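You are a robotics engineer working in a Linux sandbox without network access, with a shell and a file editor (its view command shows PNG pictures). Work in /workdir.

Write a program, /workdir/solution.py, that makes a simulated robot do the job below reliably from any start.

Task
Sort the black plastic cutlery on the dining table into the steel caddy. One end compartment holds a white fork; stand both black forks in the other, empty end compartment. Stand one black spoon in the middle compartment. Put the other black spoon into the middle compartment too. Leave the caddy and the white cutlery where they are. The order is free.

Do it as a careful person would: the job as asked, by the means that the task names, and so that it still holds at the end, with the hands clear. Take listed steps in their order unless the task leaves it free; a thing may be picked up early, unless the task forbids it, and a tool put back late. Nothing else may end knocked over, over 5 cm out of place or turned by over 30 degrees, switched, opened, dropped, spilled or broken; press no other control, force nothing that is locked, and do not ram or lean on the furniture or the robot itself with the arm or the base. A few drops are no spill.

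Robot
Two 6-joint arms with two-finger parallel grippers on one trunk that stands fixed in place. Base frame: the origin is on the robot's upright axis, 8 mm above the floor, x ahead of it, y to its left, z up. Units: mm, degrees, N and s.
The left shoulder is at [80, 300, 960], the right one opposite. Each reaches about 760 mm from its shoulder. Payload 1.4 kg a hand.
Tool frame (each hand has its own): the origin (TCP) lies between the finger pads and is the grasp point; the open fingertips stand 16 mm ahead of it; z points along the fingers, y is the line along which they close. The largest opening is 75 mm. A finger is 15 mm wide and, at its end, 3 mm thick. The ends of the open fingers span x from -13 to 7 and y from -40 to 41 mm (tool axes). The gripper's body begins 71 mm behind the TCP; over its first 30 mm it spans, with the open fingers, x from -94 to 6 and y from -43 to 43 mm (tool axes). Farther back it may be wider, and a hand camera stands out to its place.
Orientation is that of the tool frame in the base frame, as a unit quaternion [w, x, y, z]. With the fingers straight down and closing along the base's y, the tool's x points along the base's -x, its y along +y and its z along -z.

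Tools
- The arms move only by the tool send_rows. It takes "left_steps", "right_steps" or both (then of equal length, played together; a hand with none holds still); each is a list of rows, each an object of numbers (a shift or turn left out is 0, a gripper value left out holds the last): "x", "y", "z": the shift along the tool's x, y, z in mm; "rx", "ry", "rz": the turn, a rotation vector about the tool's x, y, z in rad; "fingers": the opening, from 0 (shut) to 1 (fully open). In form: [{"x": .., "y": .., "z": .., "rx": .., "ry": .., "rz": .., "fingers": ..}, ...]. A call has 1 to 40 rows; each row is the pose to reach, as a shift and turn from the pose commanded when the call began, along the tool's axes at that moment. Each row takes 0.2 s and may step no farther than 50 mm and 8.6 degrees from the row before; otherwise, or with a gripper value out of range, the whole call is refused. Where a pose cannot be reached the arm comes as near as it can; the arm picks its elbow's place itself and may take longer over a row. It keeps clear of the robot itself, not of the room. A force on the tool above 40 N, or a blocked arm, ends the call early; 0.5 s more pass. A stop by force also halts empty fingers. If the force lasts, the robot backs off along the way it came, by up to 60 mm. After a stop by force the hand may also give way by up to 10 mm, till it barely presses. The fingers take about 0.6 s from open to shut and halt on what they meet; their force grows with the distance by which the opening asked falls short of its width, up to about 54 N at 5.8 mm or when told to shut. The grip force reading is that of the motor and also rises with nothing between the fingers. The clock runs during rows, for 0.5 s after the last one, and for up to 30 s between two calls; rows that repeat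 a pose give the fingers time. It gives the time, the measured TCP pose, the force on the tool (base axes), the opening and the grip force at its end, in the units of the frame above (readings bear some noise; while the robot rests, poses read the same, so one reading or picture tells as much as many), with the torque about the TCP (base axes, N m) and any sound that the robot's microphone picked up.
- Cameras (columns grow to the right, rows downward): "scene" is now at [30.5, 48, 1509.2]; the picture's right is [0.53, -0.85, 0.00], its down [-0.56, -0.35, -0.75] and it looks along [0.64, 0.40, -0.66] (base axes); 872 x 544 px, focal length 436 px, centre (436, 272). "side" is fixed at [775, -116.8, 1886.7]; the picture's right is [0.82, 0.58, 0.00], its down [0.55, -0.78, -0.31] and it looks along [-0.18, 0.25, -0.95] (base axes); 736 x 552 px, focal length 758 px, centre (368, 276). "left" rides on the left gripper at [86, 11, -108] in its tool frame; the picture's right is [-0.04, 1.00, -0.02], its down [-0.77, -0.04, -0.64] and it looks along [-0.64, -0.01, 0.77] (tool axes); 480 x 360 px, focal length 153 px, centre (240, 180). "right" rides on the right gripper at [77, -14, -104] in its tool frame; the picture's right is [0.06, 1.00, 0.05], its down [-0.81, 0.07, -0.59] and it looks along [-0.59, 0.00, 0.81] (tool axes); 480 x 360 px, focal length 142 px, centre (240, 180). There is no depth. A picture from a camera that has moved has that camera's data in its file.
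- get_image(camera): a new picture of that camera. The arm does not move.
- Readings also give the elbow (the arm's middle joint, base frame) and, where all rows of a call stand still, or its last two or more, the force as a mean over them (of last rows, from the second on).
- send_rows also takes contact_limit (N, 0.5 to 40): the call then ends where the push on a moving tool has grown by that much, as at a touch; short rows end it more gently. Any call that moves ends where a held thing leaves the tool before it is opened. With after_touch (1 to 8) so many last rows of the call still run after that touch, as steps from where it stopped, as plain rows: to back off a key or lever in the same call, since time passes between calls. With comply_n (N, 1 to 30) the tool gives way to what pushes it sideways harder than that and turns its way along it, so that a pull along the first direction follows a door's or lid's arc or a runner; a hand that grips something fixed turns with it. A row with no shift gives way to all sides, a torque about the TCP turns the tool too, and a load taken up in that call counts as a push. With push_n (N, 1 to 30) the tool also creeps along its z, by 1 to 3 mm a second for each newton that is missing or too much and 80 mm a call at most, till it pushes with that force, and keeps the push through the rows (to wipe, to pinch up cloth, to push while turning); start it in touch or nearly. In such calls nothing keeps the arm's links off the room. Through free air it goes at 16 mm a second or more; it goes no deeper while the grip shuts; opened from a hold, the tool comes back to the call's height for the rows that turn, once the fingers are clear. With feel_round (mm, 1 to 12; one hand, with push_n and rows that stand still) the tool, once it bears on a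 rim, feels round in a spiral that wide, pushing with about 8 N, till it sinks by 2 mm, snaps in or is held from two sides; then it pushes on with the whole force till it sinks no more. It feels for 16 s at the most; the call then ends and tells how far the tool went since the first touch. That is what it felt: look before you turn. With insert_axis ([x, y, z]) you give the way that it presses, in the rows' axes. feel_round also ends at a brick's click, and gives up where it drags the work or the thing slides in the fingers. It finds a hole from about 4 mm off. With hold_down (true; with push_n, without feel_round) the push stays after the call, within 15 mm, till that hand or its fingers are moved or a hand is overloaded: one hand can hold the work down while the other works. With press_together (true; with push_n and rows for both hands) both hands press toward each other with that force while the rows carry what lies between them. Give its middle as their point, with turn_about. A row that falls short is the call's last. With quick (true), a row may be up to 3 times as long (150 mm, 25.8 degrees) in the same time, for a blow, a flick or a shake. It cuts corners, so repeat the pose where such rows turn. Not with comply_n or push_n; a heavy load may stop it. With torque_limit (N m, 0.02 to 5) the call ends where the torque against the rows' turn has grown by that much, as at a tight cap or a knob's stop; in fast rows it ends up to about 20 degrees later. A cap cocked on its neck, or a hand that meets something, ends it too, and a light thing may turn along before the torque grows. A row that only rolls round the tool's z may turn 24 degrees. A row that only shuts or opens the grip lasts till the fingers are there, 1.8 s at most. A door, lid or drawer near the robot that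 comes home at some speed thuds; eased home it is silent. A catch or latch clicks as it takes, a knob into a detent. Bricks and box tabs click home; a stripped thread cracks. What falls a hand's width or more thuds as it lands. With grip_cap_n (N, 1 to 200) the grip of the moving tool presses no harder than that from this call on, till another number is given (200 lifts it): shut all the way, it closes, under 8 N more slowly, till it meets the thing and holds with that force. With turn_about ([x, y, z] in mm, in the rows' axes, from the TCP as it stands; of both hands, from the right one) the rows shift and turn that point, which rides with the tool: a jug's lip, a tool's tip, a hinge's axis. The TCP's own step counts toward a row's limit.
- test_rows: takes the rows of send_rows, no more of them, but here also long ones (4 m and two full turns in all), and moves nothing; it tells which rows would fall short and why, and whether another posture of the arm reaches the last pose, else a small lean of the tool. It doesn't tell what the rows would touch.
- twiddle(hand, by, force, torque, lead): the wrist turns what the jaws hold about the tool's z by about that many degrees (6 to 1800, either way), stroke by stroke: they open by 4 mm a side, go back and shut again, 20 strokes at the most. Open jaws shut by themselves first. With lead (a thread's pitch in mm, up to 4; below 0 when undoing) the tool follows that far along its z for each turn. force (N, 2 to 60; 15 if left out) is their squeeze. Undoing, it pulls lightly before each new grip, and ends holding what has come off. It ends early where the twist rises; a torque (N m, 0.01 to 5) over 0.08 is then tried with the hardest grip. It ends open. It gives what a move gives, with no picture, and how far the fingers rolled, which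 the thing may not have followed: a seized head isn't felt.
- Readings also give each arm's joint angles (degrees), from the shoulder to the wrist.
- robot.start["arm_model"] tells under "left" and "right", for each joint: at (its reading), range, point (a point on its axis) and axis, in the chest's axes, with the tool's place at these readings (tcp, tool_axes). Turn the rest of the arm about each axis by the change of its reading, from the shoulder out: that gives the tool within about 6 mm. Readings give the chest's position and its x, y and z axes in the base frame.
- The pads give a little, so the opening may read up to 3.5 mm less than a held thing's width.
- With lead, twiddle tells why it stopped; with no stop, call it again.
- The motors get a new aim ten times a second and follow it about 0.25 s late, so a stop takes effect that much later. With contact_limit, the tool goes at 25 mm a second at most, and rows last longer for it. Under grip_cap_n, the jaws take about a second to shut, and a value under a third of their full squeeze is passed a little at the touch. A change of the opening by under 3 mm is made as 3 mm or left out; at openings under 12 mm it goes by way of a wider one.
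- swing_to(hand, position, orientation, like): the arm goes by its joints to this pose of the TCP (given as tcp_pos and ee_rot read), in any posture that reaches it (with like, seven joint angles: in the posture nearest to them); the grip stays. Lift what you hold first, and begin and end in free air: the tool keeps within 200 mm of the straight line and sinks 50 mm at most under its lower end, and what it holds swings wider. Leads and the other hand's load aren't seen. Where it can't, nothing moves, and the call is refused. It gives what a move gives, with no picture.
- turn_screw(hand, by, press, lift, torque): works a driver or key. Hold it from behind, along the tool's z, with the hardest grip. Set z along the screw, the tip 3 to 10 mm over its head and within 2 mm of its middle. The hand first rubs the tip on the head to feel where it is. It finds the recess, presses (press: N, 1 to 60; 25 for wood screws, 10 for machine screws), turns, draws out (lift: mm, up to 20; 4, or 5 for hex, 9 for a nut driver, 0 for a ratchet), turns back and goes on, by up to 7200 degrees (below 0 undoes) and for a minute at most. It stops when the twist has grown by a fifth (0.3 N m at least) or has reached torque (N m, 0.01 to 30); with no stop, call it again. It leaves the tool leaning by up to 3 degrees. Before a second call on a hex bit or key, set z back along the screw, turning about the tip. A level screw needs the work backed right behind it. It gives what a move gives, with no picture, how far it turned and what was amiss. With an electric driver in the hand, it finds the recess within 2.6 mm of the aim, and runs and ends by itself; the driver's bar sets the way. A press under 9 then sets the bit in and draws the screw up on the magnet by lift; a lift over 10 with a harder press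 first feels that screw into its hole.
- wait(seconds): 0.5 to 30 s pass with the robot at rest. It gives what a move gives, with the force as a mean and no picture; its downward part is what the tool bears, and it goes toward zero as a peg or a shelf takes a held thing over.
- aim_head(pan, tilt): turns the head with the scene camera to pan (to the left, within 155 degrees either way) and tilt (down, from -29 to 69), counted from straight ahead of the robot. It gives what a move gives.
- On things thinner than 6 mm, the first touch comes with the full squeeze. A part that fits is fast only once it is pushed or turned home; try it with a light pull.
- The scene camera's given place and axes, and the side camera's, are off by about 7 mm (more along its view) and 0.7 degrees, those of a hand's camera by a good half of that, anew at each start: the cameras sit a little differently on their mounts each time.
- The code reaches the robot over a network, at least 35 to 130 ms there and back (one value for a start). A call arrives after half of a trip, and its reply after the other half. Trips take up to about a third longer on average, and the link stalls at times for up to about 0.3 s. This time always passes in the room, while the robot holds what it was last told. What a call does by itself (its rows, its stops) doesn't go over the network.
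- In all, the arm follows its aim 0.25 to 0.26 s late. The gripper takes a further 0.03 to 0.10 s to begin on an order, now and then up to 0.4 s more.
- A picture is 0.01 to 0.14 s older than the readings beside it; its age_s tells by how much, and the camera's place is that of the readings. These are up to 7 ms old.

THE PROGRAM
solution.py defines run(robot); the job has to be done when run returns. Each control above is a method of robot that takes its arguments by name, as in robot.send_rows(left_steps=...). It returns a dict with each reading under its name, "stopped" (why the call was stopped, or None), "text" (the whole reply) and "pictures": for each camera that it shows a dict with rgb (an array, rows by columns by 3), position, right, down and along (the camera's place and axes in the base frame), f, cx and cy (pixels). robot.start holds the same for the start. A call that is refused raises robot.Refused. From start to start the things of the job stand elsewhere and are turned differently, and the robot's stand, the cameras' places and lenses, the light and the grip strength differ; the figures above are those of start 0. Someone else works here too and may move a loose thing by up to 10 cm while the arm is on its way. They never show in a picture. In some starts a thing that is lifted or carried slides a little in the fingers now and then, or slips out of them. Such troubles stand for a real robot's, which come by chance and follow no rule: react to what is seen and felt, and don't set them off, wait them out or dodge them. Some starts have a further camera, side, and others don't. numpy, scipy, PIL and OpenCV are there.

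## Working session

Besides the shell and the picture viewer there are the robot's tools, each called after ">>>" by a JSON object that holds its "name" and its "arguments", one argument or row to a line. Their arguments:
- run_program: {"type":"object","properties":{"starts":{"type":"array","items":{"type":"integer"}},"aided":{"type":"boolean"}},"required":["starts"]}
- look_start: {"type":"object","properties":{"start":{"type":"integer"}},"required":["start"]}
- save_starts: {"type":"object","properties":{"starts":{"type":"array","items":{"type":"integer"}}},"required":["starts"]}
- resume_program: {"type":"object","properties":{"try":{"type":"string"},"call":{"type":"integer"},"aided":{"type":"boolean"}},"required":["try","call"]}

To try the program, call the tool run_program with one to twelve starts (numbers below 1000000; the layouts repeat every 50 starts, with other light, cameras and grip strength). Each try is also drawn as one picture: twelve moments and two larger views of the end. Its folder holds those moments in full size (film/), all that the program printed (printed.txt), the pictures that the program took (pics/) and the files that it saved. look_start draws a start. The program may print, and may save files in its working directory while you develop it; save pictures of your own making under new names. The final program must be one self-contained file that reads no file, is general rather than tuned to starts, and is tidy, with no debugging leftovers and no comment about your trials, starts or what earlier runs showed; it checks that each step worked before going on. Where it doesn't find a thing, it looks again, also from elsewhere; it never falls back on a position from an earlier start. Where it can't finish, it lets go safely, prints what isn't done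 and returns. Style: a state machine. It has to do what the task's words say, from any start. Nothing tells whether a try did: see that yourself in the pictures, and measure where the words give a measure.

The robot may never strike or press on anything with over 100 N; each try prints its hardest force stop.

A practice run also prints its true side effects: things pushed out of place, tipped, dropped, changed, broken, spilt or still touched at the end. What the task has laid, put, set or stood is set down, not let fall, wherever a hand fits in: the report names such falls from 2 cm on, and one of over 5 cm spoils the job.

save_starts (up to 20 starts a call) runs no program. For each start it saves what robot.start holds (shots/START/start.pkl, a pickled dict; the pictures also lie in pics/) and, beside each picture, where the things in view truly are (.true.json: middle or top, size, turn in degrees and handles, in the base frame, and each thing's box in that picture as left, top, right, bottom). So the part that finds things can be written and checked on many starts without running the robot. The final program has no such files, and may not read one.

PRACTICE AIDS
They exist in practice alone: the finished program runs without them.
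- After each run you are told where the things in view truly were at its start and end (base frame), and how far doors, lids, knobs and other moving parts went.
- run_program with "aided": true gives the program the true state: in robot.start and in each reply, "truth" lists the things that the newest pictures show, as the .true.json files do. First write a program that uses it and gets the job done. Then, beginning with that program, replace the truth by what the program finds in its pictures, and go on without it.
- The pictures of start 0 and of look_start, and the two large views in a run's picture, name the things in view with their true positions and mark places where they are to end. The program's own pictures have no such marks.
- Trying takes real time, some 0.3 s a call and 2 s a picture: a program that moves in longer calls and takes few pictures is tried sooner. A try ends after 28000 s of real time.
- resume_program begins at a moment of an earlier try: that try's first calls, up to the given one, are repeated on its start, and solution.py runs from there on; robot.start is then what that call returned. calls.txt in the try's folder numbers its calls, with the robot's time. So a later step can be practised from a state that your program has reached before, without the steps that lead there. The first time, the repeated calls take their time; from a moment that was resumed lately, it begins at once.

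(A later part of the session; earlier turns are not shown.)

```bash
cd /workdir && cat parts/30_vision.py parts/40_belief.py parts/50_arm.py
```

```text
# ---------------------------------------------------------------- pictures

def sample(pixels, image, outside=np.nan):
    pixels = pixels.astype(np.float32)
    return cv2.remap(image, pixels[..., 0], pixels[..., 1], cv2.INTER_LINEAR,
                     borderMode=cv2.BORDER_CONSTANT, borderValue=(outside,) * 3)


class View:
    """One picture; `given` is the camera's pose as it was read, `pose` the best estimate."""

    def __init__(self, name, picture):
        self.name, self.rgb, self.f = name, picture["rgb"].astype(np.float32), picture["f"]
        self.centre = np.array([picture["cx"], picture["cy"]]) - 0.5
        self.gray = cv2.GaussianBlur(self.rgb.mean(2), (0, 0), 0.7)
        u, _, vt = np.linalg.svd(np.c_[picture["right"], picture["down"], picture["along"]])
        self.given = shift(*picture["position"])
        self.given[:3, :3] = u @ vt
        self.pose = self.given

    def depth(self, points):
        return (points - self.pose[:3, 3]) @ self.pose[:3, 2]

    def project(self, points, pose=None):
        pose = self.pose if pose is None else pose
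        local = (points - pose[:3, 3]) @ pose[:3, :3]
        return self.centre + self.f * local[..., :2] / np.maximum(local[..., 2:], 5.0)

    def on_plane(self, pixels, z):
        rays = np.c_[(pixels - self.centre) / self.f, np.ones(len(pixels))] @ self.pose[:3, :3].T
        return self.pose[:3, 3] + rays * (z - self.pose[2, 3]) / np.minimum(rays[:, 2:], -0.05)

    def mask(self, parts, margin=3):
        """1 where the convex parts (rows of x, y, z and radius) appear, else 0."""
        mask = np.zeros(self.gray.shape, np.float32)
        angle = np.radians(np.arange(0, 360, 45))
        for part in parts:
            part = part[self.depth(part[:, :3]) > 20]
            if len(part):
                radius = margin + self.f * part[:, 3] / self.depth(part[:, :3])
                rims = self.project(part[:, :3])[:, None] + radius[:, None, None] * np.c_[np.cos(angle), np.sin(angle)]
                cv2.fillConvexPoly(mask, cv2.convexHull(np.round(rims).astype(np.int32).reshape(-1, 2)), 1.0)
        return mask


class Edges:
    """Looks for the points of an outline in a picture, each along its normal."""

    def __init__(self, view, outline, pose):
        pixels, along, out = (view.project(apply(pose, outline.points + step))
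                              for step in (0, outline.along, outline.out))
        normals = unit(along - pixels)[:, ::-1] * [1, -1]
        self.normals = normals * np.sign(np.sum(normals * (out - pixels), -1))[:, None]
        self.gray, self.black = view.gray / float(np.percentile(view.gray, 90) + 1.0), outline.black

    def tone(self, pixels, step):
        return np.maximum(sample(pixels + step * self.normals, self.gray), self.black)

    def light(self, pixels, step):
        return np.log(self.tone(pixels, step) + np.maximum(0.155 - self.black, 0))

    def contrast(self, pixels):
        """How much lighter it is just outside these border points than just inside."""
        return np.nan_to_num(self.light(pixels, 2.0) - self.light(pixels, -1.5))

    def nearest(self, pixels, reach):
        """Offset and strength of the edge near each point; a black one counts more than a shadow's."""
        steps = np.arange(-reach - 2, reach + 2.1, 0.5)
        profiles = (measure(pixels, steps[:, None, None]) for measure in (self.light, self.tone))
        ratio, rise = (np.nan_to_num(profile[3:] - profile[:-3]).T for profile in profiles)
        steps, rows = (steps[3:] + steps[:-3]) / 2, np.arange(len(pixels))
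        chosen = np.argmax(ratio * np.exp(-0.5 * (steps / reach) ** 2), 1)
        best = np.argmax(rise * (np.abs(steps - steps[chosen, None] - 0.25) < 1), 1).clip(1, len(steps) - 2)
        before, peak, after = (rise[rows, best + k] for k in (-1, 0, 1))
        fine = np.clip(0.5 * (before - after) / np.minimum(before - 2 * peak + after, -1e-8), -0.5, 0.5)
        return steps[best] + 0.5 * fine, ratio[rows, chosen]


class TopView:
    """A picture redrawn as the table seen from above."""
    STEP, SIZE = 2.0, 600

    def __init__(self, view, middle, z, hidden):
        self.eye, self.corner = view.pose[:3, 3], np.asarray(middle[:2]) - self.STEP * self.SIZE / 2
        x, y = np.meshgrid(*(self.corner[k] + self.STEP * np.arange(self.SIZE) for k in (0, 1)))
        self.points = np.stack([x, y, np.full_like(x, z)], -1)
        pixels = view.project(self.points)
        steep = unit(self.eye - self.points)[..., 2] > 0.4
        self.seen = (sample(pixels, hidden, 1.0) < 0.5) & steep & (view.depth(self.points) > 20)
        self.gray = sample(pixels, view.rgb, 0.0).mean(2)
        nearest = ndimage.distance_transform_edt(~self.seen, return_distances=False, return_indices=True)
        ground = cv2.medianBlur(np.round(self.gray[tuple(nearest)]).astype(np.uint8), 45).astype(np.float32)
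        self.dark = self.seen * (ground - self.gray) / (ground + 5.0)
        around = ground[self.seen & (norm(self.points[..., :2] - middle[:2]) < 300)]
        self.lightness = ground / (np.percentile(around, 75) + 1.0 if around.size else np.inf)

    def lookup(self, image, points):
        cells = (points[..., :2] - self.corner) / self.STEP
        return ndimage.map_coordinates(image, [cells[..., 1], cells[..., 0]], order=1, mode="nearest")

    def distance(self, region):
        """Signed distance to a region."""
        return self.STEP * (ndimage.distance_transform_edt(~region) - ndimage.distance_transform_edt(region))

    def free_space(self, known):
        """Distances to the table's edge, to the border of its bare part and to clutter other than known things."""
        smooth = ndimage.gaussian_gradient_magnitude(np.log(self.gray + 10.0), 1.5) < 0.03
        labels, _ = ndimage.label(ndimage.binary_opening(self.seen & (smooth | known) & (self.lightness > 0.6),
                                                         iterations=5))
        bare = labels == 1 + np.argmax(np.bincount(labels.ravel(), minlength=2)[1:])
        table = np.zeros(bare.shape, np.uint8)
        if bare.any():
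            cv2.fillConvexPoly(table, cv2.convexHull(cv2.findNonZero(bare.astype(np.uint8))), 1)
        clutter = ndimage.binary_erosion(table, iterations=8) & self.seen & ~smooth & ~known & (self.dark < 0.15)
        clutter = ndimage.binary_closing(clutter, iterations=4)
        return -self.distance(table > 0), -self.distance(bare), self.distance(clutter)


def find_caddy(view, table, hidden):
    """The black-topped box in the picture as (x, y, yaw), or None."""
    best, best_score = None, 0.3
    for level in np.percentile(view.gray, 90) * np.array([0.1, 0.14, 0.2, 0.27, 0.35, 0.45]):
        black = ((view.gray < level) & (hidden == 0)).astype(np.uint8)
        black = cv2.morphologyEx(black, cv2.MORPH_OPEN, cv2.getStructuringElement(cv2.MORPH_ELLIPSE, (7, 7)))
        black = cv2.morphologyEx(black, cv2.MORPH_CLOSE, np.ones((5, 5), np.uint8))
        for blob in cv2.findContours(black, cv2.RETR_LIST, cv2.CHAIN_APPROX_SIMPLE)[0]:
            scale = 1.0
            for _ in range(3):
                flat = view.on_plane(blob[:, 0], table + scale * (Caddy.HEIGHT - 2))[:, :2].astype(np.float32)
                middle, sides, yaw = cv2.minAreaRect(flat)
                scale = np.clip(sum(sides) / (2 * Caddy.HALF.sum()), 0.7, 1.4)
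            if not (0.7 < scale < 1.4 and 1.5 * min(sides) < max(sides) < 2.8 * min(sides)):
                continue
            yaw += 90.0 * (sides[0] < sides[1])
            pose = shift(*middle, table) @ spin("z", yaw)
            rim = Outline.of_ring(Caddy.ring(Caddy.HEIGHT - 2))
            rings = scale * np.array([rim.points - 10 * rim.out, rim.points + 9 * rim.out])
            inner, outer = sample(view.project(apply(pose, rings)), view.gray)
            fill = cv2.contourArea(flat) / (sides[0] * sides[1])
            score = fill * np.nan_to_num((outer - inner) / (outer + 15.0)).mean()
            if score > best_score:
                best, best_score = (*middle, yaw), score
    return best


def find_bars(top, scale):
    """Poses of thin dark bars on the light table, the clearest first."""
    dark = np.clip(top.dark, 0, 0.5) * (top.lightness > 0.4)
    grid = np.stack(np.meshgrid(*[np.arange(-40, 41) * top.STEP / scale] * 2), -1)
    yaws = np.arange(0, 180, 5.0)
    scores = []
    for yaw in yaws:
        x, y = np.abs(np.moveaxis(grid @ spin("z", yaw)[:2, :2], -1, 0))
        bar, beside = (x < 70) & (y < 5), (x < 70) & (y > 11) & (y < 18)
        scores.append(cv2.filter2D(dark, -1, (bar / bar.sum() - beside / beside.sum()).astype(np.float32)))
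    scores = np.array(scores)
    peaks = np.argwhere((scores > 0.12) & (scores == ndimage.maximum_filter(scores, (5, 15, 15), mode="wrap")))
    peaks = sorted(peaks, key=lambda peak: -scores[tuple(peak)])[:30]
    return [shift(*top.points[row, column]) @ spin("z", yaws[k]) for k, row, column in peaks]


def match_bar(top, bar, scale):
    """The shape and pose near a bar that look most like what lies there, as (score, shape, pose)."""
    window = np.stack(np.meshgrid(np.arange(-136, 137, 2.0), np.arange(-32, 33, 1.0), 0.0), -1)[:, :, 0]
    trials = []
    for facing in bar @ spin("z", np.array([0, 180])):
        eye = between(facing, shift(*top.eye))[:3, 3] / scale
        patterns = [cv2.GaussianBlur(shape.silhouette(window[10:-10, 22:-22], eye), (0, 0), 0.8, sigmaY=1.6)
                    for shape in SHAPES]
        for pose in facing @ spin("z", np.arange(-8, 9, 2)):
            crop = np.maximum(top.lookup(top.dark, apply(pose, window * scale)), 0)
            for shape, pattern in zip(SHAPES, patterns):
                likeness = cv2.matchTemplate(crop, pattern.astype(np.float32), cv2.TM_CCOEFF_NORMED)
                _, score, _, (column, row) = cv2.minMaxLoc(likeness)
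                trials.append((score, shape, pose @ shift(2 * (column - 22) * scale, (row - 10) * scale)))
    return max(trials, key=lambda trial: trial[0])


def find_pieces(top, scale):
    """Where black pieces may lie, each as (x, y, yaw) with a score for shape and darkness, the clearest first."""
    matches = [match_bar(top, bar, scale) for bar in find_bars(top, scale)]
    pieces, spines = [], []
    for likeness, shape, pose in sorted(matches, key=lambda match: -match[0]):
        spine = apply(pose, shape.spine[:, :3] * [scale, scale, 0])
        score = likeness + 0.3 * np.median(top.lookup(top.dark, spine))
        repeated = any(np.mean(segment_distance(spine, other[0], other[-1]) < 9) > 0.4 for other in spines)
        if score > 0.8 and not repeated:
            spines.append(spine)
            pieces.append(((*pose[:2, 3], bearing(pose[:, 0])), score))
    return pieces


# ---------------------------------------------------------------- estimation

class Belief:
    """One Gaussian estimate of everything that is uncertain, kept in named blocks.

    A model is a function without arguments that predicts a measurement from the belief.
    """

    def __init__(self):
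        self.mean, self.covariance, self.blocks = np.zeros(0), np.zeros((0, 0)), {}
        self.random = np.random.default_rng(0)

    def __getitem__(self, name):
        return self.mean[self.blocks[name]]

    def reset(self, name, mean, spread):
        if name not in self.blocks:
            self.blocks[name] = len(self.mean) + np.arange(len(spread))
            self.mean, self.covariance = (np.pad(a, (0, len(spread))) for a in (self.mean, self.covariance))
        block = self.blocks[name]
        self.mean[block] = mean
        self.covariance[block] = self.covariance[:, block] = 0.0
        self.loosen(name, spread)

    def save(self):
        return self.mean.copy(), self.covariance.copy(), self.blocks.copy()

    def restore(self, saved):
        self.mean, self.covariance, self.blocks = (part.copy() for part in saved)

    def add(self, name, step):
        self.mean[self.blocks[name]] += step

    def loosen(self, name, spread):
        self.covariance[self.blocks[name], self.blocks[name]] += np.square(spread)

    def fade(self, name, share, spread):
        """Keep only a share of what is known about a block whose mean is zero in the long run."""
        block = self.blocks[name]
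        self.mean[block] *= share
        self.covariance[block] *= share
        self.covariance[:, block] *= share
        self.loosen(name, np.sqrt(1 - share ** 2) * np.asarray(spread))

    def predict(self, model, mean):
        kept, self.mean = self.mean, mean
        value, self.mean = model(), kept
        return value

    def slopes(self, model, mean):
        value = self.predict(model, mean)
        return np.stack([(self.predict(model, mean + step) - value) / 1e-4 for step in 1e-4 * np.eye(len(mean))], -1)

    def weigh(self, prior, slopes, error, noise):
        """The mean and covariance after a measurement, and how surprising it is."""
        weight = np.linalg.inv(slopes @ prior @ slopes.T + noise)
        gain = prior @ slopes.T @ weight
        step, rest = gain @ error, np.eye(len(self.mean)) - gain @ slopes
        return self.mean + step, rest @ prior @ rest.T + gain @ noise @ gain.T, step @ slopes.T @ weight @ error

    def measure(self, model, value, spread):
        """Take in one number, unless it contradicts the belief."""
        mean, covariance, surprise = self.weigh(self.covariance, self.slopes(model, self.mean)[None],
                                                [value - model()], np.array([[spread ** 2]]))
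        if surprise < 16:
            self.mean, self.covariance = mean, covariance

    def search(self, prior, edges, pixels, slopes):
        """The plausible mean that gives an outline the best contrast."""
        values, vectors = np.linalg.eigh(prior)
        root = vectors * np.sqrt(np.maximum(values, 0))
        ways = root @ np.linalg.svd(slopes.reshape(-1, len(root)) @ root, full_matrices=False)[2][:6].T
        best = np.zeros((1, 6))
        for count, spread in ((8000, 1.4), (3000, 0.4), (2000, 0.15), (1000, 0.05)):
            trials = np.vstack([best, self.random.choice(best, count) + self.random.normal(0, spread, (count, 6))])
            moved = pixels + np.moveaxis(slopes @ ways @ trials.T, -1, 0)
            score = 80 * edges.contrast(moved).clip(-0.1, 0.7).mean(1) - 0.5 * np.sum(trials ** 2, 1)
            best = trials[np.argsort(-score)[:25]]
        return self.mean + ways @ best[0]

    def match(self, prior, edges, model):
        """The share of an outline that lies on edges of the picture, with the mean and covariance that follow."""
        normals = edges.normals
        mean = self.search(prior, edges, model(), self.slopes(model, self.mean))
        slopes = np.einsum("ni,nid->nd", normals, self.slopes(model, mean))
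        shared = 0.3 ** 2 * normals @ normals.T + 0.4 ** 2  # errors that all edges of a picture have in common
        for reach in (4, 3, 2, 2):
            offsets, strengths = edges.nearest(self.predict(model, mean), reach)
            trust = np.clip(strengths / 0.2, 1e-3, 1) ** 2 / (1 + (offsets / (0.4 * reach)) ** 2) ** 2
            mean, covariance, surprise = self.weigh(prior, slopes, offsets + slopes @ (mean - self.mean),
                                                    shared + np.diag(0.8 ** 2 / trust))
        share = np.mean((strengths > 0.1) * np.exp(-0.5 * offsets ** 2))
        self.last = (len(normals), share, surprise, offsets, strengths, self.predict(model, mean))  # DEV
        return share * (surprise < 30), mean, covariance

    def fit(self, edges, model, least):
        """Take in an outline, whose pixels the model gives; returns the share of it that was found, or 0."""
        share, mean, covariance = self.match(self.covariance, edges, model)
        if share < 0.7:  # perhaps the belief is too sure of what this picture can tell
            first = self.last  # DEV
            bolder = self.match(4 * self.covariance - 3 * covariance, edges, model)
            self.last = (-self.last[0], *self.last[1:]) if bolder[0] > max(0.7, share + 0.15) else first  # DEV
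            if bolder[0] > max(0.7, share + 0.15):
                share, mean, covariance = bolder
        if share < least:
            return 0.0
        self.mean, self.covariance = mean, covariance
        return share


# ---------------------------------------------------------------- arms

class Setback(Exception):
    """A step did not work out."""


class Arm(Kinematics):
    """Moves one arm. Its `reading` is the tool's pose by the motors, `tool()` the true pose."""
    PLAY = [1.2, 1.2, 1.2, 0.25, 0.25, 0.25]  # the error that changes with the posture
    ROW_KEYS, ROW_TIME = ("x", "y", "z", "rx", "ry", "rz"), 0.2

    def __init__(self, robot, name, belief):
        super().__init__(robot.start["arm_model"][name], np.array(robot.start["chest position"]))
        self.robot, self.name, self.belief, self.partner = robot, name, belief, None
        belief.reset((name, "joints"), 0.0, [0.4, 0.5, 0.5, 2.1, 1.4, 2.5])
        belief.reset((name, "base"), [0, 0, 0, 0, -0.7, 0], [2.5, 3.5, 2.5, 0.3, 0.3, 0.3])
        belief.reset((name, "mount"), 0.0, [2.8, 2.8, 5.5, 0.33, 0.33, 0.33])
        belief.reset((name, "play"), 0.0, self.PLAY)
        self.read(robot.start)
        self.levers = (self.forward(self.angles + np.eye(6)) - self.forward(self.angles))[:, :3, 3]
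        self.command, self.trim = self.reading, np.zeros(6)
        self.camera = between(self.reading, View(name, robot.start["pictures"][name]).given)

    def read(self, reply):
        self.reading = shift(*reply[f"{self.name}_tcp_pos"])
        self.reading[:3, :3] = Rotation.from_quat(np.roll(reply[f"{self.name}_ee_rot"], -1)).as_matrix()
        self.angles = self.joints(reply[f"{self.name}_joint angles"])
        self.rest = between(self.forward(self.angles), self.reading)
        self.opening = reply[f"{self.name}_width"]

    def base(self):
        """The error of the arm's mounting; in the home posture it makes up for the joints' errors."""
        root = self.root - self.belief[self.name, "joints"] @ self.levers
        return shift(*root) @ from_six(self.belief[self.name, "base"]) @ shift(*-self.root)

    def joint_errors(self, angles):
        return self.belief[self.name, "joints"] + self.sag(angles)

    def tool_at(self, angles):
        return self.base() @ self.forward(angles + self.joint_errors(angles))

    def angles_for(self, poses):
        angles = self.inverse(between(self.base(), poses))
        return angles - self.joint_errors(angles)

    def tool(self):
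        return self.tool_at(self.angles) @ self.rest @ from_six(self.belief[self.name, "play"])

    def hand_parts(self, opening):
        """The gripper with its camera, in the tool frame."""
        x, y, z = self.camera[:3, 3]
        bracket = resample([(-15, 0, -120, 14), (x, y, z, 22)], 25.0)
        return [*Gripper.parts(opening), np.vstack([bracket, (x, y - 9, z, 22), (x, y + 9, z, 22)])]

    def parts(self):
        """The whole arm as it stands, with the hand's camera last."""
        joints = [np.r_[frame[:3, 3], radius] for frame, radius in zip(self.chain(self.angles), (60, 65, 50, 45))]
        links = [np.array(pair) for pair in zip(joints, joints[1:])]
        return links + [place(self.tool(), part) for part in self.hand_parts(self.opening)]

    def send(self, poses, opening=None, **options):
        """Command one pose after the other, in the motors' terms."""
        for first in range(0, len(poses), 40):
            rows, before = [], self.reading
            for pose in poses[first:first + 40]:
                step = to_six(between(self.command, pose))
                rows.append(dict(zip(self.ROW_KEYS, np.r_[step[:3], np.radians(step[3:])].tolist())))
                if opening is not None:
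                    rows[-1]["fingers"] = float(min(opening / Gripper.OPENING, 1.0))
            reply = self.robot.send_rows(**{f"{self.name}_steps": rows}, **options)
            self.read(reply)
            self.belief.fade((self.name, "play"), np.exp(-steps_apart(before, self.reading, 300, 60)), self.PLAY)
            failed = reply["stopped"] or steps_apart(pose, self.reading, 50, 10) > 1
            self.command = pose
            if failed or "out of reach" in reply["text"]:
                self.partner.halt(reply)
                self.halt(reply)
            if failed:
                raise Setback(reply["stopped"] or f"the {self.name} arm did not arrive")

    def halt(self, reply):
        """Command the pose that the arm has got to; after a stop, the command is otherwise not known."""
        self.read(reply)
        self.command, self.trim = self.reading, np.zeros(6)
        position, orientation, like = (reply[f"{self.name}_{key}"] for key in ("tcp_pos", "ee_rot", "joint angles"))
        with contextlib.suppress(self.robot.Refused):
            self.read(self.robot.swing_to(hand=self.name, position=position, orientation=orientation, like=like))

    def follow(self, path, opening=None):
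        """Move along a dense list of joint angles."""
        poses, self.trim = self.forward(path), np.zeros(6)
        run = np.cumsum([0.0] + [steps_apart(a, b, 32, 7) for a, b in zip(poses, poses[1:])])
        at = np.linspace(0, run[-1], int(run[-1]) + 2)[1:]
        self.send(self.forward(np.stack([np.interp(at, run, joint) for joint in path.T], -1)), opening)

    def move(self, goal, speed=100.0):
        """Move the true tool straight to the goal; the command leads each joint by what friction takes."""
        wanted = self.inverse(self.forward(self.angles) @ between(self.tool(), goal))
        lead = self.dead_band(wanted) * np.clip((wanted - self.angles) / 0.2, -1, 1) + self.trim
        start, end = self.forward([self.angles + lead, wanted + lead])
        self.send(line(self.command, start, 35, 6) + line(start, end, self.ROW_TIME * speed, 5))
        self.trim += 0.4 * np.clip(wanted - self.angles, -1, 1)

    def settle(self, goal, tolerance):
        """Correct the command until the tool rests at the goal despite friction; the height matters less."""
        self.move(goal)
        for _ in range(4):
            level = shift(z=np.clip(self.tool()[2, 3] - goal[2, 3], -7, 7)) @ goal
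            if steps_apart(self.tool(), level, tolerance, 1.2) < 1 or self.held_up():
                break
            self.move(level)

    def held_up(self):
        """Whether the tool stays farther above its command than friction accounts for."""
        return self.reading[2, 3] - self.command[2, 3] > 8 + 3 * self.give(self.angles)

    def set_opening(self, opening):
        self.send([self.command] * 2, opening)

    def pinch(self):
        """Shut gently, so that a light piece does not shoot away, and only then firmly."""
        for force in (7.0, 30.0):
            self.send([self.command] * 2, 0.0, grip_cap_n=force)
```

```bash
cd /workdir && cat parts/60_world.py
```

```text
# ---------------------------------------------------------------- the world

@dataclass(eq=False)
class Piece:
    shape: Cutlery = None


@dataclass
class Grip:
    """A way to hold a piece; `pose` is the tool's in the piece's frame."""
    arm: Arm
    piece: Piece
    pose: np.ndarray
    width: float


class World:
    """What is known about the table and the things on it, and how pictures add to that."""
    PLATFORM = (-70, -405, 0), (155, 405, 893)

    def __init__(self, robot):
        self.robot, self.belief = robot, Belief()
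        self.belief.reset("table", [765.0, 1.0], [45.0, 0.07])  # any dining table's height; the things' scale
        self.belief.reset(("scene", "mount"), 0.0, [5, 5, 8, 0.5, 0.5, 0.5])
        left, right = (Arm(robot, name, self.belief) for name in ("left", "right"))
        self.arms, left.partner, right.partner = {"left": left, "right": right}, right, left
        self.pieces, self.lying = [Piece() for _ in range(4)], []
        self.standing = {"fork": [], "spoon": []}  # the two sides of each one's head, in the caddy's frame
        self.held = None
        self.top = self.inland = self.bare = self.clutter = None

    @property
    def table(self):
        return self.belief["table"][0]

    @property
    def scale(self):
        return self.belief["table"][1]

    def pose(self, thing):
        """The pose of "caddy", of "held" or of a lying piece."""
        if thing == "held":
            return self.held.arm.tool() @ self.in_hand()
        x, y, yaw = self.belief[thing]
        return shift(x, y, self.table) @ spin("z", yaw)

    def frame(self, thing):
        return self.pose(thing) @ enlarge(self.scale)

    def in_hand(self):
        """The held piece's pose in the tool frame."""
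        return Gripper.PAD @ from_six(self.belief["held"]) @ np.linalg.inv(self.held.pose @ Gripper.PAD)

    def spine(self, piece):
        return place(self.pose(piece), piece.shape.spine * self.scale)

    def count(self, kind):
        """How many pieces of a kind are known, in the caddy and on the table."""
        return len(self.standing[kind]) + sum(piece.shape.kind == kind for piece in self.lying)

    def missing(self):
        return len(self.pieces) - sum(self.count(kind) for kind in self.standing)

    def take(self, grip):
        if self.missing() < 0:  # then the last one of this kind has not stayed in the caddy
            del self.standing[grip.piece.shape.kind][-1:]
        self.lying.remove(grip.piece)
        self.held = grip
        self.belief.reset("held", 0.0, [3, 0.7, 2, 4, 3, 3])

    def in_caddy(self, points):
        """Points of the held piece in the caddy's frame."""
        return apply(between(self.frame("caddy"), self.frame("held")), points)

    def stand(self):
        """Note where the held piece stands in the caddy."""
        shape = self.held.piece.shape
        head = shape.side(shape.head + 8) * [[1, 0.8, 0], [1, -0.8, 0]] + [0, 0, shape.MID_HEIGHT]
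        self.standing[shape.kind].append(self.in_caddy(head)[:, :2])
        self.belief.loosen("caddy", [1.0, 1.0, 0.4])

    def clearance(self, balls, but=None):
        """The least gap between each set of balls and anything that stands on or by the table."""
        points, scale = balls[..., :3], self.scale
        local = apply(np.linalg.inv(self.frame("caddy")), points)
        flat = local[..., :2]
        prisms = [(scale * Caddy.sideways(flat), Caddy.HEIGHT),
                  (scale * box_distance(flat, (Caddy.CELL - 15, -55), (Caddy.CELL + 15, 55)), 168.0),
                  (self.top.lookup(self.clutter, points).clip(-3), 30.0)]
        prisms += [(scale * (segment_distance(flat, *head) - 8), Caddy.FLOOR + 1.95 * shape.end)
                   for shape in (FORK, SPOON) for head in self.standing[shape.kind]]
        for spine in (self.spine(piece) for piece in self.lying if piece != but):
            prisms += [(segment_distance(points[..., :2], a[:2], b[:2]) - a[3], 12.0)
                       for a, b in (spine[[0, -1]], spine[[-3, -4]])]
        gaps = [prism_distance(sideways, scale * (local[..., 2] - height)) for sideways, height in prisms]
        platform, caddy, *loose = (np.array([box_distance(points, *self.PLATFORM), *gaps]) - balls[..., 3]).min(-1)
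        return np.min([platform, caddy, *np.maximum(loose, np.divide(loose, 3))], 0)  # loose things are drawn too big

    def camera(self, view):
        arm = self.arms.get(view.name)
        return (arm.tool() @ arm.camera if arm else view.given) @ from_six(self.belief[view.name, "mount"])

    def look(self, camera):
        view = View(camera, self.robot.get_image(camera=camera)["pictures"][camera])
        view.pose = self.camera(view)
        return view

    def arm_parts(self, view):
        return [part for arm in self.arms.values() for part in arm.parts()[:-1 if arm.name == view.name else None]]

    def hidden(self, view, but=None):
        """Where in a picture the arms, the held piece and the caddy are in the way."""
        parts = self.arm_parts(view)
        if self.held and but != "held":
            parts.append(place(self.pose("held"), self.held.piece.shape.spine * self.scale))
        if but != "caddy":
            parts.append(place(self.frame("caddy"), Caddy.part()))
        for head in itertools.chain(*self.standing.values()):
            parts.append(place(self.frame("caddy"), np.array([(*side, z, 5) for side in head for z in (128, 160)])))
        return view.mask(parts)

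    def fit(self, view, frame, outline, hidden, least=0.55):
        """How well the picture shows the outline near where it is expected; None if that is out of sight."""
        points = apply(frame(), outline.points)
        outline = outline[(sample(view.project(points)[None], hidden, 1.0)[0] == 0) & (view.depth(points) > 25)]
        if len(outline.points) < max(16, 0.25 * len(points)):
            return None

        def pixels():
            return view.project(apply(frame(), outline.points), self.camera(view))

        found = self.belief.fit(Edges(view, outline, frame()), pixels, least)
        view.pose = self.camera(view)
        return found

    def see(self, view, thing):
        if thing == "caddy":
            outline = Caddy.outline(between(self.frame(thing), view.pose)[:3, 3])
        else:
            outline = (self.held.piece if thing == "held" else thing).shape.outline
        least = {"held": 0.55, "caddy": 0.5}.get(thing, 0.42)  # a shadow on the table may hide one side
        return self.fit(view, lambda: self.frame(thing), outline, self.hidden(view, but=thing), least)

    def see_fingers(self, view):
        arm = self.arms[view.name]
        return self.fit(view, arm.tool, Gripper.outline(arm.opening), view.mask([]))

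    def see_held(self, view):
        """Follow the held piece, which may have slid a little or much in the fingers."""
        for slide in ([1.5, 0.2, 1, 1, 2, 1], [6, 0.5, 4, 5, 12, 4]):
            self.belief.loosen("held", slide)
            if self.see(view, "held"):
                return True
        return False

    def sees_head(self, view, sides):
        """Whether something black stands out of the caddy near these two sides of a head."""
        across = sides.mean(0) + np.outer(np.arange(-30, 31, 2), unit(sides[0] - sides[1]))
        points = apply(self.frame("caddy"), [[(x, y, Caddy.HEIGHT + z) for z in (9, 13, 17)] for x, y in across])
        return sample(view.project(points), view.gray, 255.0).max(1).min() < 0.33 * np.percentile(view.gray, 90)

    def rewind(self, view, saved):
        self.belief.restore(saved)
        view.pose = self.camera(view)

    def identify(self, view, piece, shapes):
        """Give a piece on the table the shape that fits best; returns how well it does."""
        before, trials = self.belief.save(), []
        for piece.shape in shapes:
            self.rewind(view, before)
            share = self.see(view, piece) or 0.0
            others = self.count(piece.shape.kind) - (piece in self.lying)
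            expected = 0.05 * (others < 2) + 0.06 * (piece.shape in FACE_UP)
            trials.append((share + expected, share, piece.shape, self.belief.save()))
        _, share, piece.shape, after = max(trials, key=lambda trial: trial[0])
        self.rewind(view, after)
        return share

    def locate_caddy(self, view):
        """Find the caddy where it was, or pushed aside, or else anywhere."""
        if "caddy" not in self.belief.blocks:
            return self.discover_caddy(view)
        before = self.belief.save()
        share = self.see(view, "caddy") or 0.0
        if share < 0.8:
            in_place = self.belief.save()
            self.rewind(view, before)
            self.belief.loosen("caddy", [20, 20, 6])
            if (self.see(view, "caddy") or 0.0) > max(share + 0.12, 0.65):
                return True
            self.rewind(view, in_place)
        return share > 0 or self.discover_caddy(view)

    def discover_caddy(self, view):
        before, known = self.belief.save(), "caddy" in self.belief.blocks
        found = find_caddy(view, self.table, view.mask(self.arm_parts(view)))
        if found is None:
            return False
        turned = known and abs(wrap(found[2] - self.belief["caddy"][2])) > 90
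        self.anchor(view, "caddy", np.add(found, [0, 0, 180 * turned]), Caddy.HEIGHT)
        if (self.see(view, "caddy") or 0.0) < 0.6:
            self.rewind(view, before)
            return False
        if not known and not self.white_end_ahead(view):
            self.belief.add("caddy", [0, 0, 180])
        return True

    def white_end_ahead(self, view):
        """Whether the brightest thing in the caddy's black opening is in the end that its x points to."""
        x, y = combinations(np.arange(36, 82, 1.5), np.arange(-38, 39, 1.5))
        opening = np.c_[x, y, 0 * x + Caddy.HEIGHT]
        opening = opening[Caddy.sideways(opening) < -6]
        pixels = view.project(apply(self.frame("caddy"), [opening, opening * [-1, 1, 1]]))
        ahead, behind = np.percentile(sample(pixels, view.gray, 0.0), 98, axis=1)
        self.ends = ahead, behind  # DEV
        return ahead > behind

    def anchor(self, view, thing, found, height):
        """Enter a thing found at x, y and yaw, tied to the ray on which its point at this height appears."""
        self.belief.reset(thing, found, [100, 100, 4])

        def pixel():
            return view.project(apply(self.frame(thing), [[0, 0, height]]), self.camera(view))[0]

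        for axis, value in enumerate(pixel()):
            self.belief.measure(lambda: pixel()[axis], value, 3.0)

    def locate_pieces(self, view):
        """Add the black pieces that the picture shows on the table to the known ones."""
        top = TopView(view, self.belief["caddy"], self.table + Cutlery.MID_HEIGHT, self.hidden(view))
        self.scores = []  # DEV
        for found, score in find_pieces(top, self.scale):
            piece = next((piece for piece in self.pieces if piece not in self.lying), None)
            known = any(norm(self.belief[other][:2] - found[:2]) < 15 for other in self.lying)
            if not piece or known or min(norm(arm.root[:2] - found[:2]) for arm in self.arms.values()) > 880:
                continue
            before = self.belief.save()
            self.anchor(view, piece, found, Cutlery.MID_HEIGHT)
            share = self.identify(view, piece, SHAPES)
            if score + share > 1.65:
                self.lying.append(piece)
            else:
                self.belief.restore(before)
            self.scores.append((SHAPES.index(piece.shape), round(float(score), 2), round(float(share), 2)))  # DEV
        return top

    def map_table(self, top):
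        known = np.zeros(top.seen.shape, bool)
        for ball in (ball for piece in self.lying for ball in self.spine(piece)):
            known |= norm(top.points[..., :2] - ball[:2]) < ball[3] + 22
        self.top, (self.inland, self.bare, self.clutter) = top, top.free_space(known)
```

```bash
cd /workdir && cat parts/70_planner.py
```

```text
# ---------------------------------------------------------------- planning

def shortfall(value, wanted):
    """A cost that is 0 from the wanted value on, and 10 at zero."""
    return 10.0 * np.maximum(1.0 - value / wanted, 0.0) ** 2


class Planner:
    """Chooses poses and paths that an arm can reach and that keep clear of everything."""
    SPARE = 18.0  # how much wider than a piece the fingers open to take it
    RELEASE = 10.0  # and to let it go
    HOVER = 18.0

    def __init__(self, world):
        self.world = world
        self.failed = []  # shapes and grips that have come to nothing since the last success
        self.blocked = []  # places in the caddy's frame where the held piece would not go down

    def load(self, arm, opening=None):
        """The hand and what it holds, as balls in the tool frame."""
        world, parts = self.world, arm.hand_parts(arm.opening if opening is None else opening)
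        if world.held and world.held.arm is arm:
            parts.append(place(world.in_hand(), world.held.piece.shape.spine * world.scale))
        return np.vstack(parts)

    def strain(self, arm, poses, balls, gap, but=None):
        """The cost of each run of tool poses: it grows near joint limits and obstacles."""
        slack = arm.slack(arm.angles_for(poses)).min(-1)
        cost, reached = np.full(slack.shape, np.inf), slack > 1.0
        if reached.any():
            clearance = self.world.clearance(place(poses[reached], balls), but).min(-1)
            cost[reached] = shortfall(slack[reached], 12.0) + shortfall(clearance, gap) + shortfall(clearance + 3, 1.5)
        return cost

    def route(self, arm, goal):
        """Joint angles on the way to the goal's, with the shoulder raised as far as needed."""
        share, lifts = np.linspace(0, 1, 41)[:, None], np.array([0, 3, 6, 10, 15, 22, 30, 40])
        paths = arm.angles + share * (goal - arm.angles) + np.zeros((len(lifts), 1, 1))
        paths[..., 1] -= lifts[:, None] * np.sin(np.pi * share.T) ** 0.7
        paths[..., 1] = np.maximum(paths[..., 1], min(arm.angles[1], goal[1], -25.0))
        balls = place(arm.tool_at(paths), self.load(arm))
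        gap = np.minimum(self.world.clearance(balls), (balls[..., 2] - balls[..., 3]).min(-1) - self.world.table)
        return paths[np.argmin(shortfall(gap, 45.0).sum(1) + 0.2 * lifts)]

    def lifted(self, arm, pose, height):
        """A pose that high over this one, drawn back or tipped outward where the joints need it."""
        back, tip = combinations([0, 0.25, 0.5, 0.8], [0, 0.1, 0.2, 0.3])
        radial = shift(*pose[:3, 3]) @ spin("z", bearing(pose[:3, 3] - arm.root))
        poses = radial @ shift(-back * height, 0, height) @ spin("y", -tip * height) @ between(radial, pose)
        return poses[np.argmin(self.strain(arm, poses[:, None], self.load(arm), 25.0) + 2 * back + 5 * tip)]

    def lookout(self, arm, target, steepness):
        """Joint angles at which the hand's camera sees the target beside the fingers, about that steeply."""
        pitch, turn, aside, distance = combinations(np.arange(20, 101, 10), [-20, 0, 20], [-0.5, 0.5],
                                                    [260, 310, 370, 440, 520, 620, 750, 900])
        heading = bearing(target - arm.root) + turn - np.degrees(aside)
        offset = arm.camera[:3, 3] + distance[:, None] * unit(np.c_[0 * aside - 0.25, aside, 0 * aside + 1])
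        poses = shift(*target) @ spin("z", heading) @ spin("y", 90 + pitch) @ shift(*-offset.T)
        cost = (3 * self.strain(arm, poses[:, None], self.load(arm), 70.0) + 0.03 * distance + 0.02 * np.abs(turn)
                + 0.15 * np.abs(pitch - steepness) + 5 * shortfall(poses[:, 2, 3] - self.world.table - 130, 70.0))
        cost += 2 * shortfall(norm(poses[:, :3, 3] - arm.tool()[:3, 3]), 150.0)  # a new view tells more
        if self.world.held:  # stay over the table
            cost += shortfall(self.world.top.lookup(self.world.inland, (poses @ self.world.in_hand())[:, :3, 3]), 120.0)
        return arm.angles_for(poses[np.argmin(cost)])

    def grips(self, shape, x, turn, tilt, roll):
        """Tool poses in a piece's frame with the fingertips on the table, and what they cost."""
        _, half_width, height = shape.side(x) * self.world.scale
        turn, tilt, roll = combinations(turn, tilt, roll)
        poses = (shift(x * self.world.scale) @ spin("x", roll) @ spin("z", turn) @ spin("y", 180 + tilt)
                 @ np.linalg.inv(Gripper.PAD))
        poses[:, 2, 3] -= apply(poses, Gripper.tips(2 * half_width))[..., 2].min(1)
        skew = 2 * half_width * np.sin(np.radians(np.abs(roll))) / height
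        cost, holds = 8 * skew + 0.02 * roll ** 2, skew < 0.6
        return poses[holds], 2 * half_width, cost[holds], tilt[holds]

    def grasp_strain(self, arm, piece, poses, width):
        """The cost of going down to each of these tool poses, where only the fingertips may near the table."""
        hand = np.vstack(arm.hand_parts(width + self.SPARE))
        upper = place(poses, hand[hand[:, 2] < -30])
        return (self.strain(arm, np.stack([poses, shift(z=self.HOVER) @ poses], -3), hand, 12.0, but=piece)
                + 5 * shortfall((upper[..., 2] - upper[..., 3]).min(-1) - self.world.table, 14.0))

    def seats(self, shape, heading, side):
        """Poses in the caddy's frame, at scale 1, of a piece that stands in a near corner of its compartment.

        They are given for the tip of the handle. Its weight just tips the piece toward the hand, against the wall;
        with more lean it would slide on the smooth floor. The cost prefers free corners, met squarely.
        """
        middle, others = Caddy.MIDDLE[shape.kind], self.world.standing[shape.kind]
        lean = 3.8 + np.degrees((shape.tip[2] - shape.MID_HEIGHT) / shape.end)
        poses = shift(middle, 0, Caddy.FLOOR) @ spin("z", heading) @ spin("x", -3 * side) @ spin("y", -90 - lean)
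        edges = shape.side(np.array([Caddy.DIVIDER, Caddy.HEIGHT]) - Caddy.FLOOR - shape.end - 2)
        touching = apply(poses, np.vstack([edges, edges * [1, -1, 1]]) - shape.tip)
        shifts = combinations(np.arange(-20, 21, 1.0), np.arange(-28, 29, 1.0), [0]).T
        fits = Caddy.room(touching[:, None] + shifts[:, None], middle).min(-1) > 0.5
        corner = spin("z", heading + 135 * side)[:, :3, 0]
        poses[:, :3, 3] += shifts[np.argmax(np.where(fits, corner @ shifts.T, -np.inf), 1)]
        cost = 12 * np.sin(np.radians(2 * heading)) ** 2
        for head in others:
            cost += 5 * shortfall(norm(poses[:, :2, 3] - head.mean(0)), 40.0)
        for point in self.blocked:
            cost += 3 * shortfall(norm(poses[:, :2, 3] - point), 25.0)
        return poses, cost

    def standing(self, arm, shape, grip, width):
        """The best way down into the caddy with this grip: its cost and its tool poses."""
        world, scale = self.world, self.world.scale
        hand = np.vstack(arm.hand_parts(width + self.RELEASE))
        away = bearing((Caddy.MIDDLE[shape.kind], 0) - between(world.frame("caddy"), shift(*arm.root))[:2, 3])
        side, turn = combinations([1, -1], np.arange(-70, 71, 10))
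        seats, cost = self.seats(shape, round(away, -1) + turn, side)
        cost += 0.03 * np.abs(turn)
        depth, slants = Caddy.HEIGHT - Caddy.FLOOR, np.array([0, 7, 14])
        rise = np.array([depth + 45, depth + 12, depth - 22, depth - 55, 28, 10, 1])
        inward = 0.7 * np.outer(Caddy.MIDDLE[shape.kind] - seats[:, 0, 3], np.interp(rise, [28, depth - 22], [0, 1]))
        pieces = shift(inward[:, None], 0, rise) @ seats[:, None, None]
        pieces = pieces @ spin("y", -np.outer(slants, rise) / depth) @ shift(*-shape.tip)
        pieces, cost = pieces.reshape(-1, len(rise), 4, 4), np.add.outer(cost, 0.1 * slants).ravel()
        room = Caddy.room(apply(pieces, shape.outline.points), Caddy.MIDDLE[shape.kind]).min((1, 2))
        tools = enlarge(scale) @ pieces @ enlarge(1 / scale) @ grip
        balls = place(tools[:, -1], hand) / scale
        lowest = np.where(Caddy.sideways(balls) < 5, balls[..., 2] - balls[..., 3], np.inf).min(1)
        short = np.maximum(Caddy.HEIGHT + 3 - lowest, 0)  # where the hand would meet the rim first
        tools = world.pose("caddy") @ shift(z=np.maximum(rise[-1] + short[:, None] - rise, 0)) @ tools
        cost += self.strain(arm, tools, hand, 10.0) + shortfall(room + 6, 6.0) + 0.6 * short
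        return cost.min(), tools[np.argmin(cost)]

    def head_grips(self, arm, shape):
        """Grips by which a piece can be stood in the caddy."""
        poses, width, cost, tilt = self.grips(shape, shape.head, [0], [4, 10, 15, 20], [-8, -4, 0, 4, 8])
        for angle in np.unique(tilt):
            level = poses[tilt == angle][np.argmin(cost[tilt == angle])]
            cost[tilt == angle] += self.standing(arm, shape, level, width)[0] + 0.1 * (20 - angle)
        return poses[np.isfinite(cost)], width, cost[np.isfinite(cost)]

    def spots(self, piece):
        """Poses in which a piece could lie on bare table within reach."""
        world = self.world
        centres = world.top.points[::13, ::13][world.bare[::13, ::13] > 25]
        centres = centres[np.min([norm((centres - arm.root)[:, :2]) for arm in world.arms.values()], 0) < 640]
        poses = (shift(*centres[:, :2].T, world.table)[:, None] @ spin("z", np.arange(0, 360, 15))).reshape(-1, 4, 4)
        spines = place(poses, piece.shape.spine * world.scale)
        gap = np.minimum((world.top.lookup(world.bare, spines) - spines[..., 3]).min(-1),
                         world.clearance(spines, but=piece))
        return poses[gap > 15], shortfall(gap[gap > 15], 60.0)

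    def resting_place(self, grip):
        """The nearest good pose in which to lay down what the hand holds."""
        spots, cost = self.spots(grip.piece)
        cost += self.grasp_strain(grip.arm, grip.piece, spots @ grip.pose, grip.width)
        cost += 0.02 * norm(spots[:, :3, 3] - grip.arm.tool()[:3, 3])
        return spots[np.argmin(cost)] if np.isfinite(cost).any() else self.world.pose(grip.piece)

    def direct(self, piece, finals):
        """Options to take a piece by its head as it lies, each as (cost, grip, None)."""
        for arm, (poses, width, cost) in finals.items():
            cost = cost + self.grasp_strain(arm, piece, self.world.pose(piece) @ poses, width)
            yield from ((c, Grip(arm, piece, pose, width), None) for c, pose in zip(cost, poses))

    def detours(self, piece, finals):
        """Options to lay a piece where it is easier to take, each as (cost, grip, new pose)."""
        spots, crowding = self.spots(piece)
        values = [np.full(len(spots), np.inf)]
        for arm, (poses, width, cost) in finals.items():
            for k in np.argsort(cost)[:8]:
                slack = arm.slack(arm.angles_for(shift(z=self.HOVER) @ spots @ poses[k]))
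                away = np.abs(norm(spots[:, :2, 3] - arm.root[:2]) - 430)
                values.append(cost[k] + np.where(slack > 4, shortfall(slack, 25.0), 40 + 0.1 * away))
        values = np.min(values, 0) + crowding + 0.01 * norm(spots[:, :2, 3] - self.world.belief[piece][:2])
        for arm, x in itertools.product(self.world.arms.values(), (5.0, -30.0, piece.shape.head)):
            poses, width, cost, tilt = self.grips(piece.shape, x, [0, 180], [-45, -35, -22, -10, 0, 10, 20, 28],
                                                  [-25, -18, -10, 0, 10, 18, 25])
            cost += (0.1 + 0.5 / max(piece.shape.side(x)[2], 2)) * np.abs(tilt) + 0.08 * abs(x)
            cost += self.grasp_strain(arm, piece, self.world.pose(piece) @ poses, width)
            for k in (k for k in np.argsort(cost)[:8] if np.isfinite(cost[k])):
                slack = arm.slack(arm.angles_for(shift(z=self.HOVER) @ spots @ poses[k]))
                best = np.argsort(values + np.where(slack > 2, shortfall(slack, 12.0), np.inf))[:12]
                total = cost[k] + values[best] + self.grasp_strain(arm, piece, spots[best] @ poses[k], width)
                yield from ((c, Grip(arm, piece, poses[k], width), spot) for c, spot in zip(total, spots[best]))

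    def rakes(self, piece):
        """Options to draw a piece nearer with the shut fingers, set either behind its neck or on its near end."""
        world, shape = self.world, piece.shape
        roots = {arm: between(world.pose(piece), shift(*arm.root))[:2, 3] for arm in world.arms.values()}
        toll = 35 * (min(map(norm, roots.values())) < 600)
        for arm, (x, y) in roots.items():
            end = world.scale * (shape.head - 8 if x > 0 else 14 - shape.end)
            for site, behind in ((shift(8) @ spin("z", 180 * (y > 0)), True),
                                 (shift(end) @ spin("z", np.copysign(90, x)), False)):
                yield from ((cost + toll, *rest) for cost, *rest in self.strokes(arm, piece, site, behind))

    def strokes(self, arm, piece, site, behind):
        """Ways to draw a piece against the y of a site in its frame, each as (cost, grip, new pose)."""
        world, lies = self.world, self.world.pose(piece)
        turn, tilt, roll = combinations(np.add.outer([0, 180], [-30, -15, 0, 15, 30]).ravel(),
                                        [-30, -15, 0, 15, 25], np.arange(0, 57, 8))
        poses = (site @ shift(y=behind * (14 + 0.15 * roll)) @ spin("x", roll) @ spin("z", turn)
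                 @ spin("y", 180 + tilt) @ shift(4 if behind else -1, 0, -16))
        poses[:, 2, 3] -= apply(poses, Gripper.tips(0.0))[..., 2].min(1)
        strain = (self.grasp_strain(arm, piece, lies @ poses, 0.0) + 20 * (1 + poses[:, 2, 2])
                  + 10 * np.abs(np.sin(np.radians(turn))) + (0 if behind else 0.4 * np.abs(tilt)))
        grip = Grip(arm, piece, poses[np.argmin(strain)], 0.0)
        aside, length = combinations([-30, -15, 0, 15, 30], [40, 70, 100, 130, 160])
        ways = -length[:, None] * (lies @ site @ spin("z", aside))[:, :2, 1]
        paths = shift(*np.multiply.outer(ways.T, [0.25, 0.5, 0.75, 1.0])) @ lies
        spines = place(paths, piece.shape.spine * world.scale)
        cost = (strain.min() + self.grasp_strain(arm, piece, paths @ grip.pose, 0.0).max(1) + 0.1 * np.abs(aside)
                + shortfall(world.clearance(spines, but=piece), 20.0).mean(1)
                + shortfall(world.top.lookup(world.inland, spines[:, -1]).min(1), 50.0) ** 2
                + 0.1 * np.abs(norm(paths[:, -1, :2, 3] - arm.root[:2]) - 520))
        yield from ((c, grip, path[-1]) for c, path in zip(cost, paths))

    def distrust(self, grip):
        return 4.0 * sum(other.arm is grip.arm and shape is grip.piece.shape
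                         and steps_apart(other.pose, grip.pose, 20, 20) < 1 for shape, other in self.failed) ** 2

    def choose(self, shape):
        """The cheapest next move for the pieces of one shape, as (cost, grip, new pose or None)."""
        pieces = [piece for piece in self.world.lying if piece.shape is shape]
        finals = {arm: self.head_grips(arm, shape) for arm in self.world.arms.values()}
        ideal = min(np.min(cost, initial=np.inf) for _, _, cost in finals.values())
        best = np.inf, None, None
        for least, toll, options in ((0, 0, (self.direct(piece, finals) for piece in pieces)),
                                     (ideal + 12, 12, (self.detours(piece, finals) for piece in pieces)),
                                     (ideal + 25, ideal + 25, (self.rakes(piece) for piece in pieces))):
            for cost, grip, spot in itertools.chain(*options) if best[0] > least else ():
                if cost + toll + self.distrust(grip) < best[0]:
                    best = cost + toll + self.distrust(grip), grip, spot
        return best
```

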